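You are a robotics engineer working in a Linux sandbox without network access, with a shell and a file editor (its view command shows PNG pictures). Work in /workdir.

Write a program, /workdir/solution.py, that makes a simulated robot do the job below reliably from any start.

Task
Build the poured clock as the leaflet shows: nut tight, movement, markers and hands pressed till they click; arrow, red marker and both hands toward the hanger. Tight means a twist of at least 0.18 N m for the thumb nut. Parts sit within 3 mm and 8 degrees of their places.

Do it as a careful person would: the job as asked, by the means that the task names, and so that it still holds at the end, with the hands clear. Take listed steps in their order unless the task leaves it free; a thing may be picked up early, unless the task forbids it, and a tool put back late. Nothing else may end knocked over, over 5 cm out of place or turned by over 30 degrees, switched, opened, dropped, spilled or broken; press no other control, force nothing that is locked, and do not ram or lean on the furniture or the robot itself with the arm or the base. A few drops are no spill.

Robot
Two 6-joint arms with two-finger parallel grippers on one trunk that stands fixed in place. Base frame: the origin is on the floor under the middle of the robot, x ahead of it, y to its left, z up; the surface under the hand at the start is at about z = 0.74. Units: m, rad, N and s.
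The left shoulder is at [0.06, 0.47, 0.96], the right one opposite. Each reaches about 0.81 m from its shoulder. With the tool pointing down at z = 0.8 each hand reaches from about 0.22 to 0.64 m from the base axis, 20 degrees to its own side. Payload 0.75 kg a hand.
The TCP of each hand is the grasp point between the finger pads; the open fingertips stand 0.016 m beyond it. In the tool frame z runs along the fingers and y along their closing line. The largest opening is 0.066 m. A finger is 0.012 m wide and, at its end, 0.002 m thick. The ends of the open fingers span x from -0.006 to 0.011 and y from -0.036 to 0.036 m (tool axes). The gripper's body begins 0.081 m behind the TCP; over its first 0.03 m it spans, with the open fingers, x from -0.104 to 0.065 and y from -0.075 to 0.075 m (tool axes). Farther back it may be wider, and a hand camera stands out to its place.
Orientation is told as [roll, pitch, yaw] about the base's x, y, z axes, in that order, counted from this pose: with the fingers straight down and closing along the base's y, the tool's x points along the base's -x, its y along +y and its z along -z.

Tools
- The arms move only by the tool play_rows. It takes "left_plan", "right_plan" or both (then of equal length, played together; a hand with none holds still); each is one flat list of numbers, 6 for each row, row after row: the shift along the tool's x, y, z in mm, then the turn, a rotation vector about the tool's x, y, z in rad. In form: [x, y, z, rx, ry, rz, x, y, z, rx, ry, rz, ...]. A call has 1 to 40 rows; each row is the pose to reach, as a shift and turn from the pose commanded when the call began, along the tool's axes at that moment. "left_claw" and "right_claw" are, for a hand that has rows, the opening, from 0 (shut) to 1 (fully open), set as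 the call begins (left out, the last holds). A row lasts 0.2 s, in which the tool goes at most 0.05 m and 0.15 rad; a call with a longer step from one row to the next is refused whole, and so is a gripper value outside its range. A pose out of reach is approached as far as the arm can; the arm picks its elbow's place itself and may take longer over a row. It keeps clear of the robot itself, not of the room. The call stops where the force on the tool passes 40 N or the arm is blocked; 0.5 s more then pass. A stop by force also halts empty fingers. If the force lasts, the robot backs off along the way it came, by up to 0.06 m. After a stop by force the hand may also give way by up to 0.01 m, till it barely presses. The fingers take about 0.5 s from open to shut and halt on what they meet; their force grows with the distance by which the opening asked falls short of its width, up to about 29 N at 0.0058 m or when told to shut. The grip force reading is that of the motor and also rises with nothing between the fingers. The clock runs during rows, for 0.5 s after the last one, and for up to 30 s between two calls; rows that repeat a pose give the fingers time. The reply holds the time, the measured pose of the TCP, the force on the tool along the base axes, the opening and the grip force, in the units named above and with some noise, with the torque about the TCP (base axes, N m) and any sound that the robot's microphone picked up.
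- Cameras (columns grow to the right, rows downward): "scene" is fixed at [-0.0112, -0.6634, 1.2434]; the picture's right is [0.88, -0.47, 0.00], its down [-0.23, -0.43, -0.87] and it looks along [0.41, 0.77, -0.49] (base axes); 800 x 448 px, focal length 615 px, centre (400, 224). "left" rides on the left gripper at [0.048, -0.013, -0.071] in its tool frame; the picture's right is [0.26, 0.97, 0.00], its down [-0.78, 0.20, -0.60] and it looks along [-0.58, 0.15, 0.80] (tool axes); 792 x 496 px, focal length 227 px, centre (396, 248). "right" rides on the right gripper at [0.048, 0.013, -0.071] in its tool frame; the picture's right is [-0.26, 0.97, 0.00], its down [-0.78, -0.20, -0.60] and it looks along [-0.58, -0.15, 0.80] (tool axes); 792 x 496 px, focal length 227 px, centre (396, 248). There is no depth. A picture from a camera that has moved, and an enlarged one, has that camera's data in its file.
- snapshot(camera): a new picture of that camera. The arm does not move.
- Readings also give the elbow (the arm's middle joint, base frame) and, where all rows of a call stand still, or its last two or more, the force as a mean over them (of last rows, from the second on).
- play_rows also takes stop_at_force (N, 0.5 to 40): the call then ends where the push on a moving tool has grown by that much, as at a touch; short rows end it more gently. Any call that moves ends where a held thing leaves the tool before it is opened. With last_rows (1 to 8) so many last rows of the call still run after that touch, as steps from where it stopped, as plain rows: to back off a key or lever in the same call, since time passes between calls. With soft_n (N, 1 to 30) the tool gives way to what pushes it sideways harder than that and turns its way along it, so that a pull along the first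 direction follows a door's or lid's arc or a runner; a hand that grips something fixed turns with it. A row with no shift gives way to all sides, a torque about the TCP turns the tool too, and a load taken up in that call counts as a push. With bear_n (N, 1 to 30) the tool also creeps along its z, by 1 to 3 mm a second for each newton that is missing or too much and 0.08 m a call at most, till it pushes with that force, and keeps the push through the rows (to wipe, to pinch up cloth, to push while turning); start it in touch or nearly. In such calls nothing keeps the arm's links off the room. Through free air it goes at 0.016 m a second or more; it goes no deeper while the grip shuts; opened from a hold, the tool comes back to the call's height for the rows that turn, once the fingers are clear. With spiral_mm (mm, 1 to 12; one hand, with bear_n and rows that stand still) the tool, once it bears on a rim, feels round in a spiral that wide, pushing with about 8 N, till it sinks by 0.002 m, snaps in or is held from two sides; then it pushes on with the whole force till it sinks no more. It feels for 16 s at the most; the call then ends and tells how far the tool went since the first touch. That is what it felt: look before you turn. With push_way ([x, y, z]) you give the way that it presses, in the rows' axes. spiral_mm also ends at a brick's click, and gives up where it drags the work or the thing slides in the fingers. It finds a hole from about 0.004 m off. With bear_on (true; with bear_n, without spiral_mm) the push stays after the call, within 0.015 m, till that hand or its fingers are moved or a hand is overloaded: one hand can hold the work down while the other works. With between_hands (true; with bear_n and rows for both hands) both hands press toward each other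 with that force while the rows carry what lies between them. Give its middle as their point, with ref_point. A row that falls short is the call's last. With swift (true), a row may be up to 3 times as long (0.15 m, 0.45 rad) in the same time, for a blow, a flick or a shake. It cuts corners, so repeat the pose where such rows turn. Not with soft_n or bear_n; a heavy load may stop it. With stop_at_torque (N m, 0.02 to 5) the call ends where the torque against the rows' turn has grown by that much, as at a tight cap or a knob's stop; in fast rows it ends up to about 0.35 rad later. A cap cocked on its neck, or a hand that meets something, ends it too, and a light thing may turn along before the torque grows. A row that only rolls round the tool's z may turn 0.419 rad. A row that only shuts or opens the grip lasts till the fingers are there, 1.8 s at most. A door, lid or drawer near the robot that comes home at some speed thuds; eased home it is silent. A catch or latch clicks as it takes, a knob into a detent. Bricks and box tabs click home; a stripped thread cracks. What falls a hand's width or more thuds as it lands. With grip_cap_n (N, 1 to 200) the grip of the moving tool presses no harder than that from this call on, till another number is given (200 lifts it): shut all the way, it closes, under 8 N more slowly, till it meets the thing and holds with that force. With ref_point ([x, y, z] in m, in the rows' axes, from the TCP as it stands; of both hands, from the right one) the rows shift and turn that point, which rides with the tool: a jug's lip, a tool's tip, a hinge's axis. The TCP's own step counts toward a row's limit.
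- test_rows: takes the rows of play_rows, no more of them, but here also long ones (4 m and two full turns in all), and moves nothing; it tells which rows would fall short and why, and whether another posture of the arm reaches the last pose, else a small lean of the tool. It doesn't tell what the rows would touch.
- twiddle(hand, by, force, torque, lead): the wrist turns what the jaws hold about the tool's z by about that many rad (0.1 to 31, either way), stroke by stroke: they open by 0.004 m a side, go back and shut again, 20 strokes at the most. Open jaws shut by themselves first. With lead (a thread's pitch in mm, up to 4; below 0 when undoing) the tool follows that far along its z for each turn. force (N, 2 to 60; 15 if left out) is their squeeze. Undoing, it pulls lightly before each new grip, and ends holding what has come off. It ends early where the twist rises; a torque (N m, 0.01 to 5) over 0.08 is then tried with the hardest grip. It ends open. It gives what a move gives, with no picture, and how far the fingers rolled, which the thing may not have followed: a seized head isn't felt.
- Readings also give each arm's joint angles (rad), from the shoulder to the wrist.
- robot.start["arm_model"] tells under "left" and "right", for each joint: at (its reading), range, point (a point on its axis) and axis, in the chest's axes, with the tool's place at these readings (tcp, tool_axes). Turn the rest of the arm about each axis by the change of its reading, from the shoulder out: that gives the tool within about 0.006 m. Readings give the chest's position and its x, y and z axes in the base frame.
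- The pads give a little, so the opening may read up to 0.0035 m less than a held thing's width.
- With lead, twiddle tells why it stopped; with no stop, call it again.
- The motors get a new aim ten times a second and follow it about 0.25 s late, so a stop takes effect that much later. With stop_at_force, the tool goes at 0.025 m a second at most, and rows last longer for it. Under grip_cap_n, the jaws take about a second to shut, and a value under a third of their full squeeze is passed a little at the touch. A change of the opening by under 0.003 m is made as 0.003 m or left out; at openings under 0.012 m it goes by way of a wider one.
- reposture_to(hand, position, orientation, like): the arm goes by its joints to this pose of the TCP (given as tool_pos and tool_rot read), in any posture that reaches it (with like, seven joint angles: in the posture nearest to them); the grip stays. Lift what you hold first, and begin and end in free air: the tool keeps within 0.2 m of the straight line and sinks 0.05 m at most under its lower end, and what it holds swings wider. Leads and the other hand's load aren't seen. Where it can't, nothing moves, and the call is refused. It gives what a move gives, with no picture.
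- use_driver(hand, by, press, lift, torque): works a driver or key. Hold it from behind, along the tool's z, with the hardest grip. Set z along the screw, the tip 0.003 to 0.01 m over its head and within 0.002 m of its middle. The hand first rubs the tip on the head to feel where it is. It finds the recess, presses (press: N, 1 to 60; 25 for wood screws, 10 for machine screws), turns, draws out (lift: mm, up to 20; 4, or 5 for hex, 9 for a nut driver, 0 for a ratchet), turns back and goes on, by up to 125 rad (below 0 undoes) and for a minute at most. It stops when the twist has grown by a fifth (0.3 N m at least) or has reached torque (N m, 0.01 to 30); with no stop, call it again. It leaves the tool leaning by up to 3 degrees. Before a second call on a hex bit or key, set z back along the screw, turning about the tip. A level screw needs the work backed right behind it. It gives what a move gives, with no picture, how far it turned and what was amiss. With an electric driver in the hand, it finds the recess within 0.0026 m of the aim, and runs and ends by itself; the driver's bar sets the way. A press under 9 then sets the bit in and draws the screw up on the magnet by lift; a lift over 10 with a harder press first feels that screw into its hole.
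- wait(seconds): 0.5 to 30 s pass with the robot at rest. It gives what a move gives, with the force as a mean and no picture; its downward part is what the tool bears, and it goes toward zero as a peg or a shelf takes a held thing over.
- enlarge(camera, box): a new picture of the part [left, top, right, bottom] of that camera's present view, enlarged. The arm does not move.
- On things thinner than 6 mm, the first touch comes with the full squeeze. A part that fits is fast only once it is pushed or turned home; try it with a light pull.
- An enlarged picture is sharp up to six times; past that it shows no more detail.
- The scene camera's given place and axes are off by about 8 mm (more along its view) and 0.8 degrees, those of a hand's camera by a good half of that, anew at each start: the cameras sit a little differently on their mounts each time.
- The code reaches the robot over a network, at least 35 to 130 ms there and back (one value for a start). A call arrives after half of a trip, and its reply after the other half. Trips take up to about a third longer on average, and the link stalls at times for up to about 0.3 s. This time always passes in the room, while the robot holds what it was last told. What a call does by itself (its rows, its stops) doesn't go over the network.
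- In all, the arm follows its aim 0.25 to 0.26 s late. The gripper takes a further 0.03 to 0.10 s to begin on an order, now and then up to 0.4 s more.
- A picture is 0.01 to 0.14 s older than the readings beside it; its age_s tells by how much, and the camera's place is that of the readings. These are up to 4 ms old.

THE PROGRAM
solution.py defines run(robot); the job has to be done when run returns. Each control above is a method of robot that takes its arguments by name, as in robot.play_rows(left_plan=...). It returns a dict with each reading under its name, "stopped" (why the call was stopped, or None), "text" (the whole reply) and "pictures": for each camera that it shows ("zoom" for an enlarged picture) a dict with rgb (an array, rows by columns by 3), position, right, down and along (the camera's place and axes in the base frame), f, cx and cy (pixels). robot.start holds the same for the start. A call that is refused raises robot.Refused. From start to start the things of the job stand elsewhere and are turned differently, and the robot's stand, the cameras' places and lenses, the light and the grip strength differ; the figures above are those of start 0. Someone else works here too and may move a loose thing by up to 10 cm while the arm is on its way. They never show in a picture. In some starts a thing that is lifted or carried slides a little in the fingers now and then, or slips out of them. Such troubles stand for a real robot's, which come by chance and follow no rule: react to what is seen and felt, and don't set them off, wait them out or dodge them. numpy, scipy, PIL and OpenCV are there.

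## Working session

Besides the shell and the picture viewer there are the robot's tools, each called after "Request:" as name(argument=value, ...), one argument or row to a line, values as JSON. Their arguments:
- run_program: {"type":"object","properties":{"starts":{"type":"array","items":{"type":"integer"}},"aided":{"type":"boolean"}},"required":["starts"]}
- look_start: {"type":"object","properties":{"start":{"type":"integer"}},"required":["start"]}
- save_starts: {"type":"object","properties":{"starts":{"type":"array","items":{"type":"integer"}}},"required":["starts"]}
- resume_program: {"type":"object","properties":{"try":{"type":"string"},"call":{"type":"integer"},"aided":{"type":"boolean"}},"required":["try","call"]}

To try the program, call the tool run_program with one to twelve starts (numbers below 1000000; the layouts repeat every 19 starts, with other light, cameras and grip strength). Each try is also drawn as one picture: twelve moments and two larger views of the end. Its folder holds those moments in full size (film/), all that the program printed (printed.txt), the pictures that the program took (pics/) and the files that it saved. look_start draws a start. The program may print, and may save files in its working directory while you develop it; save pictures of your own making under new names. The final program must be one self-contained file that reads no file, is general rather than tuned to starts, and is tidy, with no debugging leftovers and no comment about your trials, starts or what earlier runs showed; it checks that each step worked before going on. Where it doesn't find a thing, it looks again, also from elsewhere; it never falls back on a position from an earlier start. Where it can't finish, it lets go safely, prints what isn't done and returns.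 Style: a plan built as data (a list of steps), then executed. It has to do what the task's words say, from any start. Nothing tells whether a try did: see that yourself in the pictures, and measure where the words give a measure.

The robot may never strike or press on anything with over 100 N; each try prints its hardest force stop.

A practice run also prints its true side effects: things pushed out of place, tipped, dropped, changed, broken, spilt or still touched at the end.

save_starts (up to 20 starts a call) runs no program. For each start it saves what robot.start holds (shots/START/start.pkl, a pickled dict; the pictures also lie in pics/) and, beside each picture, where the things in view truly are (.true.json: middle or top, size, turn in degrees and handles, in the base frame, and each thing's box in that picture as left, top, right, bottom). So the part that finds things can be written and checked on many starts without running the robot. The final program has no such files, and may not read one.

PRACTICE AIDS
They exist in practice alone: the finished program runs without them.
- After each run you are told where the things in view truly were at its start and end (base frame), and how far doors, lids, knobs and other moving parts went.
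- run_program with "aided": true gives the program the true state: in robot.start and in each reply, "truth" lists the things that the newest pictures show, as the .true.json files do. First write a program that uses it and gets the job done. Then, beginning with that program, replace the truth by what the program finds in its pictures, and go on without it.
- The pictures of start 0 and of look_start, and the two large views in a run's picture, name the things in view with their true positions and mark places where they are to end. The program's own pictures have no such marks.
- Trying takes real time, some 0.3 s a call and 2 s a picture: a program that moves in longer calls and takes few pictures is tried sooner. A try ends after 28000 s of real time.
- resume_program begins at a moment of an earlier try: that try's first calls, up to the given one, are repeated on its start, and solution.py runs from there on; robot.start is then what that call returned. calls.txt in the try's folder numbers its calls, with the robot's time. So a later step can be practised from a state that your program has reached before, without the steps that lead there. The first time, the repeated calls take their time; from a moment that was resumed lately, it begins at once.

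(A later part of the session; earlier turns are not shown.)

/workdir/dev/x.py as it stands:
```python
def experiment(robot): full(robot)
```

```bash
cd /workdir && wc -l src/*.py dev/*.py && cat build.sh && ls runs | tail -20
```

```text
   111 src/a_geom.py
   305 src/c_view.py
   177 src/d1_dial.py
   153 src/d2_things.py
   316 src/e_arm.py
   221 src/f_cell.py
   188 src/g_steps.py
   231 src/h_parts.py
    47 src/z_plan.py
    27 dev/band.py
    72 dev/base.py
    22 dev/dims.py
    19 dev/e1.py
    24 dev/e2.py
    18 dev/e3.py
    35 dev/e4.py
    15 dev/e5.py
    20 dev/e6.py
   167 dev/harness.py
    22 dev/off.py
    16 dev/t1.py
    30 dev/t2.py
    14 dev/t3.py
    31 dev/viz.py
     1 dev/x.py
    17 dev/x1.py
    16 dev/x10.py
    21 dev/x11.py
    12 dev/x12.py
    14 dev/x13.py
    30 dev/x14.py
    41 dev/x2.py
    16 dev/x3.py
    24 dev/x4.py
    26 dev/x5.py
    17 dev/x6.py
    26 dev/x7.py
    15 dev/x8.py
    17 dev/x9.py
  2574 total
#!/bin/bash
# ./build.sh            -> final solution.py
# ./build.sh dev/x.py   -> solution.py with harness + experiment
cd /workdir
if [ -z "$1" ]; then cat src/*.py > solution.py; else cat src/*.py dev/harness.py "$@" > solution.py; fi
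python3 -m py_compile solution.py && wc -l solution.py
013_start0
013_start10
013_start8
014_start0
015_start0
016_start0
017_start0
018_start0
019_start0
020_start0
021_start0
022_start0
023_start0
024_start0
025_start0
026_start0
027_start0
028_start0
029_start1
029_start8
```

```bash
cd /workdir && cat src/a_geom.py src/c_view.py src/d1_dial.py
```

```text
"""Builds the poured clock with two soft arms, guided by the cameras on the hands."""
import cv2
import numpy as np
from scipy.spatial.transform import Rotation

MM = 0.001
DEG = np.pi / 180
UP = np.array([0.0, 0.0, 1.0])
TOOL_DOWN = np.diag([-1.0, 1.0, -1.0])


class Trouble(Exception):
    """Something did not go as it should; the step may be tried again."""


# ---------------------------------------------------------------- geometry

def turn(vector):
    return cv2.Rodrigues(np.asarray(vector, float))[0]


def turn_z(angle):
    return turn([0.0, 0.0, angle])


def turn_of(matrix):
    return Rotation.from_matrix(matrix).as_rotvec()


def frame(rotation=np.eye(3), place=(0.0, 0.0, 0.0)):
    pose = np.eye(4)
    pose[:3, :3], pose[:3, 3] = rotation, place
    return pose


def inverse(pose):
    return frame(pose[:3, :3].T, -pose[:3, :3].T @ pose[:3, 3])


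def apply(pose, points):
    return np.asarray(points) @ pose[:3, :3].T + pose[:3, 3]


def shifted(pose, shift):
    return frame(pose[:3, :3], pose[:3, 3] + shift)


def raised(pose, height):
    return shifted(pose, height * UP)


def nudged(pose, step):
    """The pose after a shift and a turn about its own origin, both along the outer axes."""
    return frame(turn(step[3:]) @ pose[:3, :3], pose[:3, 3] + step[:3])


def gap(pose, goal):
    """The step that nudges pose into goal."""
    return np.r_[goal[:3, 3] - pose[:3, 3], turn_of(goal[:3, :3] @ pose[:3, :3].T)]


def heading(pose):
    return np.arctan2(pose[1, 0], pose[0, 0])


def tilt(pose):
    return np.arccos(np.clip(pose[2, 2], -1, 1))


def level(place, angle=0.0):
    return frame(turn_z(angle), place)


def levelled(pose, height):
    return level([pose[0, 3], pose[1, 3], height], heading(pose))


def level_at(pose):
    return levelled(pose, pose[2, 3])


def wrap(angle):
    return (angle + np.pi) % (2 * np.pi) - np.pi


def bearing(vector):
    return np.arctan2(vector[1], vector[0])


def way(angle):
    return np.array([np.cos(angle), np.sin(angle), 0.0])


def length(vector):
    return np.linalg.norm(vector, axis=-1)


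def cross_matrix(v):
    return np.array([[0, -v[2], v[1]], [v[2], 0, -v[0]], [-v[1], v[0], 0]])


def lever(offset):
    """Maps a shift and turn at one point to the shift and turn at a point offset from it."""
    matrix = np.eye(6)
    matrix[:3, 3:] = -cross_matrix(offset)
    return matrix


def in_axes(rotation):
    return np.kron(np.eye(2), rotation)


# ---------------------------------------------------------------- pictures and outline fitting

TIP = 16 * MM
PAD_MIDDLE = 2.7 * MM
# Each finger as convex blocks. A row (a, b, c, d) means a * x + b * out + c * back <= d, with
# out counted outward from the pad's end and back counted from the fingertip, in mm.
FINGER_BLOCKS = [
    np.array([[1, 0, -0.204, 7.7], [-1, 0, -0.359, 2.2], [0, -1, 0.099, 0], [0, 1, -0.427, 1.6],
              [0, 0, -1, 0], [0, 0, 1, 66]]),
    np.array([[1, 0, 0, 25.3], [-1, 0, 0, 26], [0, -1, 0, -7.8], [0, 1, -0.24, 12.5],
              [1, 0, -0.84, -25.9], [0, 0, -1, -52], [0, 0, 1, 85]]),
]


def sample(image, pixels):
    pixels = np.asarray(pixels, np.float32)
    if pixels.ndim == 2:
        return sample(image, pixels[None])[0]
    return cv2.remap(image, pixels[..., 0], pixels[..., 1], cv2.INTER_LINEAR, borderMode=cv2.BORDER_REPLICATE)


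def behind_fingers(eye, points, opening, margin):
    """Which points (tool frame) the fingers hide from the eye."""
    hidden = np.zeros(len(points), bool)
    for side in (1, -1):
        start, ends = (np.stack([p[..., 0], side * p[..., 1] - opening / 2, TIP - p[..., 2]], -1) / MM
                       for p in (eye, points))
        for block in FINGER_BLOCKS:
            rate = (ends - start) @ block[:, :3].T
            room = block[:, 3] + margin / MM - block[:, :3] @ start
            meet = room / np.where(np.abs(rate) < 1e-9, 1e-9, rate)
            enter = np.where(rate < 0, meet, 0).max(1)
            leave = np.where(rate >= 0, meet, 1).min(1)
            hidden |= enter < np.minimum(leave, 1)
    return hidden


class View:
    """A picture from a hand's camera, with the arm's state when it was taken."""

    def __init__(self, picture, arm):
        self.arm, self.opening, self.joints = arm, arm.opening, arm.joints
        self.rgb = np.ascontiguousarray(picture["rgb"])
        self.image = cv2.GaussianBlur(self.rgb.astype(np.float32), (0, 0), 0.7)
        self.focal = picture["f"]
        self.centre = np.array([picture["cx"], picture["cy"]]) - 0.5
        self.size = np.array(self.rgb.shape[1::-1])

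    @property
    def tool(self):
        return self.arm.tool_at(self.joints)

    @property
    def pose(self):
        return self.tool @ self.arm.mount

    def softened(self, angle):
        """The picture blurred for sampling at steps of the given angle."""
        blur = 0.4 * angle * self.focal
        return cv2.GaussianBlur(self.image, (0, 0), np.sqrt(blur ** 2 - 0.49)) if blur > 0.9 else self.image

    def pixels(self, points):
        """Where points given in the camera's frame fall in the picture."""
        return points[..., :2] / np.maximum(points[..., 2:], 1e-4) * self.focal + self.centre

    def project(self, points):
        return self.pixels(apply(inverse(self.pose), points))

    def rays(self, pixels):
        flat = (np.asarray(pixels, float) - self.centre) / self.focal
        return np.concatenate([flat, np.ones_like(flat[..., :1])], -1)

    def on_plane(self, pixels, height):
        pose = self.pose
        rays = self.rays(pixels) @ pose[:3, :3].T
        return pose[:3, 3] + rays * (height - pose[2, 3]) / np.minimum(rays[..., 2:], -1e-3)

    def shows(self, points, margin=0.7 * MM, border=4):
        """Which points (camera's frame) are in the picture and clear of the fingers."""
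        pixels = self.pixels(points)
        inside = (points[:, 2] > 0.01) & ((pixels > border) & (pixels < self.size - 1 - border)).all(1)
        mount = self.arm.mount
        return inside & ~behind_fingers(mount[:3, 3], apply(mount, points), self.opening, margin)

    def scan(self, pixels, normals, reach):
        """Colours along the normals, and the offsets (pixels) they belong to."""
        offsets = np.arange(-np.ceil(reach) - 2, np.ceil(reach) + 2.1, 0.5)
        return offsets, sample(self.image, pixels[:, None] + offsets[None, :, None] * normals[:, None])

    def edges(self, pixels, normals, reach, tones):
        """Offset and strength of the likeliest edge along each normal.

        A tone is a colour direction in which the inside exceeds the outside; zero means any change."""
        offsets, plain = self.scan(pixels, normals, reach)
        colours = np.log(plain + 25)
        change = colours[:, :-4] - colours[:, 4:]
        mean = change.mean(2, keepdims=True)
        free = np.sqrt(mean[..., 0] ** 2 + 2 * ((change - mean) ** 2).sum(2))
        strength = np.where(tones.any(1)[:, None], (change * tones[:, None]).sum(2), free)
        strength *= np.sqrt(np.exp(colours[:, 2:-2]).mean(2) / 150)
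        offsets = offsets[2:-2]
        peak = (strength[:, 1:-1] >= strength[:, :-2]) & (strength[:, 1:-1] >= strength[:, 2:])
        merit = np.where(peak, np.sqrt(np.maximum(strength[:, 1:-1], 0)), 0)
        best = (merit * np.exp(-0.5 * (offsets[1:-1] / reach) ** 2)).argmax(1) + 1
        rows = np.arange(len(best))
        found = np.where(peak[rows, best - 1], strength[rows, best], 0)
        change = plain[:, :-4] - plain[:, 4:]
        steepness = (change * change[rows, best][:, None]).sum(2)
        for _ in range(2):
            best = np.clip(best + np.argmax([steepness[rows, best + k] for k in (-1, 0, 1)], 0) - 1, 1, len(offsets) - 2)
        before, at, after = (steepness[rows, best + k] for k in (-1, 0, 1))
        return offsets[best] + np.clip(0.25 * (before - after) / np.minimum(before - 2 * at + after, -1e-6), -0.25, 0.25), found


ANY = np.zeros(3)
LIGHT = np.ones(3) / 3
DARK = -LIGHT
WARM = np.array([0.7, 0.3, -1.0])
RED = np.array([1.0, -0.5, -0.5])
COOL = np.array([-1.0, 0.3, 0.7])


class Piece:
    """A convex piece of a thing. A solid one hides the pieces listed before it."""

    def __init__(self, corners, tone=ANY, solid=True, marks=40, keep=None):
        self.corners = np.array(corners, float) * MM
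        self.tone, self.solid, self.marks, self.keep = tone, solid, marks, keep

    def outline(self, view, pose):
        """Marks on the outline (thing's frame), their outward normals and the outline itself (picture)."""
        pixels = view.pixels(apply(pose, self.corners))
        order = cv2.convexHull(pixels.astype(np.float32), clockwise=False, returnPoints=False).ravel()
        loop, corners = pixels[order], self.corners[order]
        sides = np.roll(loop, -1, 0) - loop
        spans = np.maximum(length(sides), 1e-9)
        run = np.r_[0, np.cumsum(spans)]
        along = (np.arange(self.marks) + 0.5) / max(self.marks, 1) * run[-1]
        k = np.clip(np.searchsorted(run, along) - 1, 0, len(loop) - 1)
        share = ((along - run[k]) / spans[k])[:, None]
        points = corners[k] + share * (np.roll(corners, -1, 0) - corners)[k]
        return points, np.c_[sides[k, 1], -sides[k, 0]] / spans[k, None], loop


def outside_by(loop, pixels):
    """About how far the pixels lie outside a convex outline (negative inside)."""
    sides = np.roll(loop, -1, 0) - loop
    real = length(sides) > 1e-3
    normals = np.c_[sides[real, 1], -sides[real, 0]] / length(sides[real])[:, None]
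    return ((pixels[:, None] - loop[real]) * normals).sum(2).max(1)


def marks_of(view, shape, pose, covers=()):
    """The visible marks of a shape whose pose in the camera's frame is given."""
    marks = []
    covers = [(loop, 2.0) for loop in covers]
    for piece in reversed(shape):
        points, normals, loop = piece.outline(view, pose)
        if len(points):
            seen = apply(pose, points)
            keep = view.shows(seen)
            if piece.keep:
                keep &= piece.keep(points / MM, inverse(pose)[:3, 3] / MM)
            for cover, margin in covers:
                keep &= outside_by(cover, view.pixels(seen)) > margin
            marks.append((points[keep], normals[keep], np.tile(piece.tone, (keep.sum(), 1))))
        if piece.solid:
            covers.append((loop, 1.0))
    return [np.vstack(column) for column in zip(*marks)]


def loops_of(view, shape, pose):
    """The outlines of a thing's solid pieces, for use as covers."""
    return [piece.outline(view, pose)[2] for piece in shape if piece.solid]


def pixel_rates(view, pose, points):
    """How the points' pixels change with a nudge of the pose (camera's frame)."""
    seen = apply(pose, points)
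    x, y, z = seen.T
    rates = view.focal / z[:, None, None] * np.stack([np.c_[z / z, 0 * z, -x / z], np.c_[0 * z, z / z, -y / z]], 1)
    return np.concatenate([rates, np.cross((seen - pose[:3, 3])[:, None], rates)], 2)


def belief(spread, axes=np.eye(3)):
    """Information matrix for standard deviations (mm, then degrees) along the given axes."""
    turned = in_axes(axes)
    return turned @ np.diag(1 / (np.array(spread) * np.repeat([MM, DEG], 3)) ** 2) @ turned.T


class Sighting:
    """A thing as found in a view: its pose in the camera's frame, how sure and how well it fits."""

    def __init__(self, view, local, information, quality, count):
        self.view, self.local, self.information = view, local, information
        self.quality, self.count = quality, count

    @property
    def pose(self):
        return self.view.pose @ self.local

    def standing(self, height):
        """Its pose if it stands level at a known height: the picture tells its direction best."""
        eye, pose = self.view.pose[:3, 3], self.pose
        return level(eye + (pose[:3, 3] - eye) * (height - eye[2]) / (pose[2, 3] - eye[2]), heading(pose))

    @property
    def in_hand(self):
        return self.view.arm.mount @ self.local


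def fit_outline(view, shape, start, expected, prior, slack, covers=()):
    """Moves a shape (camera's frame) till its outline lies on the picture's edges."""
    pose, data = start, np.zeros((6, 6))
    reach = max(slack * view.focal / max(start[2, 3], 0.03), 2.0)
    least = max(1.5, 0.25 * MM * view.focal / max(start[2, 3], 0.03))
    for last_round in range(-8, 1):
        points, normals, tones = marks_of(view, shape, pose, covers)
        if len(points) < 8:
            return Sighting(view, pose, data, 0.0, 0)
        pixels = view.pixels(apply(pose, points))
        offsets, strength = view.edges(pixels, normals, reach, tones)
        found = pixels + offsets[:, None] * normals
        trust = np.clip((strength - 0.02) / 0.1, 0, 1)
        for _ in range(3):
            miss = ((found - view.pixels(apply(pose, points))) * normals).sum(1)
            rates = (pixel_rates(view, pose, points) * normals[:, :, None]).sum(1)
            weight = trust / (1 + (miss / (0.4 * reach)) ** 2) ** 2 / (0.5 * reach) ** 2
            data = rates.T @ (rates * weight[:, None])
            pose = nudged(pose, np.linalg.solve(data + prior, rates.T @ (weight * miss) + prior @ gap(pose, expected)))
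        if reach <= least and last_round > -5:
            break
        reach = max(reach * 0.6, least)
    good = (np.abs(miss) < 0.6 * least) & (strength > 0.04)
    return Sighting(view, pose, data, good.mean(), int(good.sum()))


def fit_points(view, points, pixels, start, prior, blur):
    """The pose that puts the points on the pixels, its information matrix and which points agree."""
    pose = start
    for spread in blur * np.array([20, 10, 5, 2.5, 1.5, 1, 1]):
        miss = pixels - view.pixels(apply(pose, points))
        rates = pixel_rates(view, pose, points).reshape(-1, 6)
        weight = np.repeat(1 / (1 + (length(miss) / (2 * spread)) ** 2) ** 2 / blur ** 2, 2)
        data = rates.T @ (rates * weight[:, None])
        pose = nudged(pose, np.linalg.solve(data + prior, rates.T @ (weight * miss.ravel()) + prior @ gap(pose, start)))
    return pose, data, length(miss) < 3 * blur


def fit_placed(view, shape, guess, spread, slack, covers=()):
    """Fits a thing whose place in the room is roughly known; spread is along the room's axes."""
    camera = view.pose
    local = inverse(camera) @ guess
    return fit_outline(view, shape, local, local, belief(spread, camera[:3, :3].T), slack, covers)


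def finger_marks(opening, eye):
    """Points on the fingers' outlines (tool frame), their edges' directions, and points inside."""
    marks = []
    for side in (1, -1):
        near, far, outer = (np.array([x * MM, side * (opening / 2 + out * MM), TIP])
                            for x, out in ((7.7, 0), (-2.2, 0), (7.7, 1.6)))
        lines = [(outer, 0.03 * np.array([0.204, side * 0.427, -1]), 14), (near, outer - near, 2)]
        if side * (eye[1] - near[1]) > 0.099 * (TIP - eye[2]):
            lines.append((near, 0.03 * np.array([0.204, side * 0.099, -1]), 14))
        else:
            lines += [(near, far - near, 8), (far, 0.03 * np.array([-0.359, side * 0.099, -1]), 14)]
        for start, span, count in lines:
            for share in (np.arange(count) + 0.7) / (count + 0.4):
                marks.append((start + share * span, span, (0.002, side * (opening / 2 + 0.005), 0)))
    return [np.array(column) for column in zip(*marks)]


def find_mount(view, nominal):
    """The camera's true pose on the gripper, from the outlines of the open fingers."""
    points, spans, inner = finger_marks(view.opening, nominal[:3, 3])

    def in_picture(pose):
        pixels = view.pixels(apply(pose, points))
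        along = view.pixels(apply(pose, points + 0.01 * spans)) - pixels
        normals = np.c_[along[:, 1], -along[:, 0]] / length(along)[:, None]
        return pixels, normals * np.sign(((pixels - view.pixels(apply(pose, inner))) * normals).sum(1))[:, None]

    def contrast(pose):
        pixels, normals = in_picture(pose)
        return (sample(shade, pixels + 4 * normals) - sample(shade, pixels - 4 * normals)).sum()

    shade = cv2.GaussianBlur(np.clip(view.image.max(2), 70, 130), (0, 0), 1.5)
    expected = inverse(nominal)
    pose = max((inverse(shifted(nominal, shift)) for shift in np.mgrid[-14:15:2, -14:15:2, -16:17:4].reshape(3, -1).T * MM),
               key=contrast)
    prior = belief([4, 4, 4, 0.3, 0.3, 0.3])
    for reach in (6, 4, 3, 2, 2):
        pixels, normals = in_picture(pose)
        offsets, strength = view.edges(pixels, normals, reach, np.tile(DARK, (len(pixels), 1)))
        found = pixels + offsets[:, None] * normals
        for _ in range(4):
            miss = ((found - view.pixels(apply(pose, points))) * normals).sum(1)
            rates = (pixel_rates(view, pose, points) * normals[:, :, None]).sum(1)
            weight = (strength > 0.15) / (1 + (miss / (0.25 * reach)) ** 2) ** 2 / (0.2 * reach) ** 2
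            pose = nudged(pose, np.linalg.solve(rates.T @ (rates * weight[:, None]) + prior,
                                                rates.T @ (weight * miss) + prior @ gap(pose, expected)))
    return inverse(pose), ((np.abs(miss) < 0.6) & (strength > 0.15)).mean()


# ---------------------------------------------------------------- searching a plane

class Plan:
    """A view redrawn as seen from straight above, on a square patch of a level plane."""

    def __init__(self, view, centre, half, step):
        ticks = np.arange(-half, half + step / 2, step)
        self.step = step
        self.points = centre + np.stack([*np.meshgrid(ticks, ticks), np.zeros((len(ticks),) * 2)], -1)
        seen = apply(inverse(view.pose), self.points)
        self.valid = view.shows(seen.reshape(-1, 3), margin=1.5 * MM).reshape(seen.shape[:2])
        self.colours = np.log(sample(view.softened(step / length(seen[len(ticks) // 2, len(ticks) // 2])), view.pixels(seen)) + 12)

    def mean(self, values, inner, outer):
        """Mean of the values over a ring round each point, and the share of that ring that is seen."""
        size = int(outer / self.step) + 1
        radii = np.hypot(*np.mgrid[-size:size + 1, -size:size + 1]) * self.step
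        kernel = ((radii >= inner) & (radii <= outer)).astype(np.float32)
        total, share = (cv2.filter2D(layer.astype(np.float32), -1, kernel / kernel.sum(), borderType=cv2.BORDER_CONSTANT)
                        for layer in (values * self.valid, self.valid))
        return total / np.maximum(share, 1e-3), share

    def discs(self, values, radius, least, seen_share=0.5, around=1.35):
        """Centres of discs in which the values exceed those around, the clearest first."""
        inside, share = self.mean(values, 0, 0.9 * radius)
        outside, rim_share = self.mean(values, 1.05 * radius, around * radius)
        score = np.where((share > seen_share) & (rim_share > 0.6 * seen_share), (inside - outside) * np.minimum(1, 0.7 + share / 2), 0)
        width = 2 * int(radius / self.step) + 1
        peaks = (score > least) & (score >= cv2.dilate(score, np.ones((width, width), np.uint8)))
        return self.points[peaks][np.argsort(-score[peaks])]


def colours_at(view, pose, points):
    """Logarithmic colours at points (mm) of a thing whose pose in the camera's frame is given, and which are seen."""
    seen = apply(pose, np.asarray(points) * MM)
    return np.log(sample(view.image, view.pixels(seen)) + 12), view.shows(seen)


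def best_heading(view, pose, spots, tone, count=180):
    """Turns a thing about its axis to where its spots show the tone most; also tells how clearly."""
    angles = np.arange(count) * 2 * np.pi / count
    colours, shown = colours_at(view, pose, np.vstack([spots @ turn_z(a).T for a in angles]))
    values, shown = (colours @ tone).reshape(count, -1), shown.reshape(count, -1)
    if not shown.any():
        return pose, 0.0
    scores = np.where(shown, values - np.median(values[shown]), 0).mean(1)
    scores = (scores + np.roll(scores, 1) + np.roll(scores, -1)) / 3
    return pose @ frame(turn_z(angles[scores.argmax()])), scores.max()


def ring(radius, height, count=36, at=(0.0, 0.0)):
    angles = np.arange(count) * 2 * np.pi / count
    return np.c_[at[0] + radius * np.cos(angles), at[1] + radius * np.sin(angles), np.full(count, float(height))]


def drum(radius, low, high, count=36, at=(0.0, 0.0)):
    return np.vstack([ring(radius, low, count, at), ring(radius, high, count, at)])


def block(xs, ys, zs):
    return np.array([[x, y, z] for x in xs for y in ys for z in zs], float)


def facing(points, eye):
    return points[:, :2] @ eye[:2] > (points[:, :2] ** 2).sum(1)


# ---------------------------------------------------------------- the dial
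# Every thing's frame has z up and x toward the hanger, the arrow, the twelve or the hand's tip.

DIAL_RADIUS = 100 * MM
PIN_CIRCLE = 78 * MM
PIN_HEIGHT = 6.5 * MM
PINS = [PIN_CIRCLE * way(-hour * 30 * DEG) for hour in range(12)]
DIAL_ROUND = [Piece(drum(100, -6, 0, 120), COOL, False, 160), Piece(ring(11, 0), LIGHT, False, 30)]
DIAL = [Piece(drum(100, -6, 0, 120), ANY, False, 160), DIAL_ROUND[1]] + [piece for pin in np.array(PINS) / MM for piece in (
    Piece(ring(5, 0, 24, pin), ANY, False, 20),
    Piece(np.vstack([drum(2, 0, 5, 12, pin), ring(1.1, 6.5, 12, pin)]), ANY, True, 8))]


def dial_places(view, centre, half):
    plan = Plan(view, centre, half, 3 * MM)
    teal = (plan.colours @ COOL > 0.38).astype(np.uint8)
    return plan.discs(cv2.morphologyEx(teal, cv2.MORPH_CLOSE, np.ones((3, 3), np.uint8)), DIAL_RADIUS, 0.4, 0.3)


def fit_dial(view, place):
    """The bare dial by its outline, its pins and its red disc, or None."""
    seen = fit_placed(view, DIAL_ROUND[:1], level(place), [20, 20, 15, 3, 3, 1], 22 * MM)
    seen = fit_placed(view, DIAL_ROUND, seen.pose, [5, 5, 5, 4, 4, 1], 4 * MM)
    local, redness = best_heading(view, seen.local, ring(3.6, 0, 12, PINS[0] / MM), RED, 360)
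    seen = fit_placed(view, DIAL, view.pose @ local, [3, 3, 3, 2, 2, 2], 1.5 * MM)
    return seen if redness > 0.5 and seen.quality > 0.45 and seen.count > 200 else None


class Pattern:
    """The dial's poured pattern, taken from one picture; it gives the dial's exact pose in others."""

    STEP = 0.5 * MM
    SIZE = 440
    PATCH = 10

    def __init__(self, sighting):
        self.grid = self.points(np.stack(np.meshgrid(*[np.arange(self.SIZE)] * 2), -1))
        self.sift = cv2.SIFT_create(1500)
        shade = self.flatten(sighting.view, sighting.local)
        self.keys, self.looks = self.features(shade)
        self.detail = self.details(shade)
        spots = np.mgrid[20:self.SIZE - 20:11, 20:self.SIZE - 20:11].reshape(2, -1).T
        points = self.points(spots)
        keep = (length(points) < DIAL_RADIUS - 6 * MM) & (length(points[:, None] - PINS).min(1) > 9 * MM)
        keep &= sighting.view.shows(apply(sighting.local, points), margin=3 * MM)
        self.spots = np.array([s for s in spots[keep] if self.patch(self.detail, s, self.PATCH).std() > 3])

    def points(self, spots):
        flat = (np.asarray(spots, float) - (self.SIZE - 1) / 2) * self.STEP
        return np.concatenate([flat, np.zeros_like(flat[..., :1])], -1)

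    def flatten(self, view, pose):
        image = view.softened(self.STEP / max(pose[2, 3], 0.1)) @ np.float32([0.6, 0.4, 0])
        return sample(image, view.pixels(apply(pose, self.grid)))

    def features(self, shade):
        keys, looks = self.sift.detectAndCompute(shade.astype(np.uint8), (length(self.grid) < DIAL_RADIUS - 3 * MM).astype(np.uint8))
        return np.array([key.pt for key in keys]), looks

    @staticmethod
    def details(shade):
        return cv2.GaussianBlur(shade, (0, 0), 1.0) - cv2.GaussianBlur(shade, (0, 0), 5)

    @staticmethod
    def patch(image, spot, half):
        return image[spot[1] - half:spot[1] + half + 1, spot[0] - half:spot[0] + half + 1]

    def rough_pose(self, view, pose, prior):
        keys, looks = self.features(self.flatten(view, pose))
        pairs = cv2.BFMatcher().knnMatch(self.looks, looks, k=2) if len(keys) > 5 else []
        pairs = [best for best, second in pairs if best.distance < 0.8 * second.distance]
        if len(pairs) < 6:
            return pose
        own, other = self.keys[[m.queryIdx for m in pairs]], keys[[m.trainIdx for m in pairs]]
        motion, agree = cv2.estimateAffinePartial2D(own, other, ransacReprojThreshold=5.0)
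        if motion is None or agree.sum() < 6 or abs(np.log(length(motion[:, 0]))) > 0.3:
            return pose
        middle = self.points(motion @ [(self.SIZE - 1) / 2, (self.SIZE - 1) / 2, 1])
        moved, agree = pose @ level(middle, bearing(motion[:, 0])), agree.ravel() > 0
        pixels = view.pixels(apply(pose, self.points(other[agree])))
        return fit_points(view, self.points(own[agree]), pixels, moved, prior, 2.0)[0]

    def matches(self, view, pose, reach):
        detail, own, other = self.details(self.flatten(view, pose)), [], []
        for spot in self.spots[view.shows(apply(pose, self.points(self.spots)), margin=2.5 * MM, border=8)]:
            fit = cv2.matchTemplate(self.patch(detail, spot, self.PATCH + reach), self.patch(self.detail, spot, self.PATCH), cv2.TM_CCOEFF_NORMED)
            _, best, _, (x, y) = cv2.minMaxLoc(fit)
            if best > 0.8 and 0 < min(x, y) and max(x, y) < 2 * reach:
                near = fit[y - 1:y + 2, x - 1:x + 2]
                mixed = (near[0, 0] + near[2, 2] - near[0, 2] - near[2, 0]) / 4
                bend = np.array([[near[1] @ [1, -2, 1], mixed], [mixed, near[:, 1] @ [1, -2, 1]]])
                if np.linalg.eigvalsh(bend).max() < -0.025:
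                    own.append(spot)
                    other.append(spot + [x - reach, y - reach] - np.linalg.solve(bend, [near[1, 2] - near[1, 0], near[2, 1] - near[0, 1]]) / 2)
        return np.reshape(own, (-1, 2)), np.reshape(other, (-1, 2))

    def find(self, view, guess, spread=(20, 20, 8, 3, 3, 20)):
        """The dial near a guessed pose in the room, or None."""
        camera = view.pose
        prior = belief(spread, camera[:3, :3].T)
        pose = self.rough_pose(view, inverse(camera) @ guess, prior)
        for reach in (8, 3):
            own, other = self.matches(view, pose, reach)
            if len(own) < 8:
                return None
            pixels = view.pixels(apply(pose, self.points(other)))
            blur = max(0.3, 0.08 * MM * view.focal / np.median(apply(pose, self.points(own))[:, 2]))
            pose, information, good = fit_points(view, self.points(own), pixels, pose, prior, blur)
        return Sighting(view, pose, information, good.mean(), int(good.sum())) if good.sum() >= 8 and good.mean() > 0.5 else None
```

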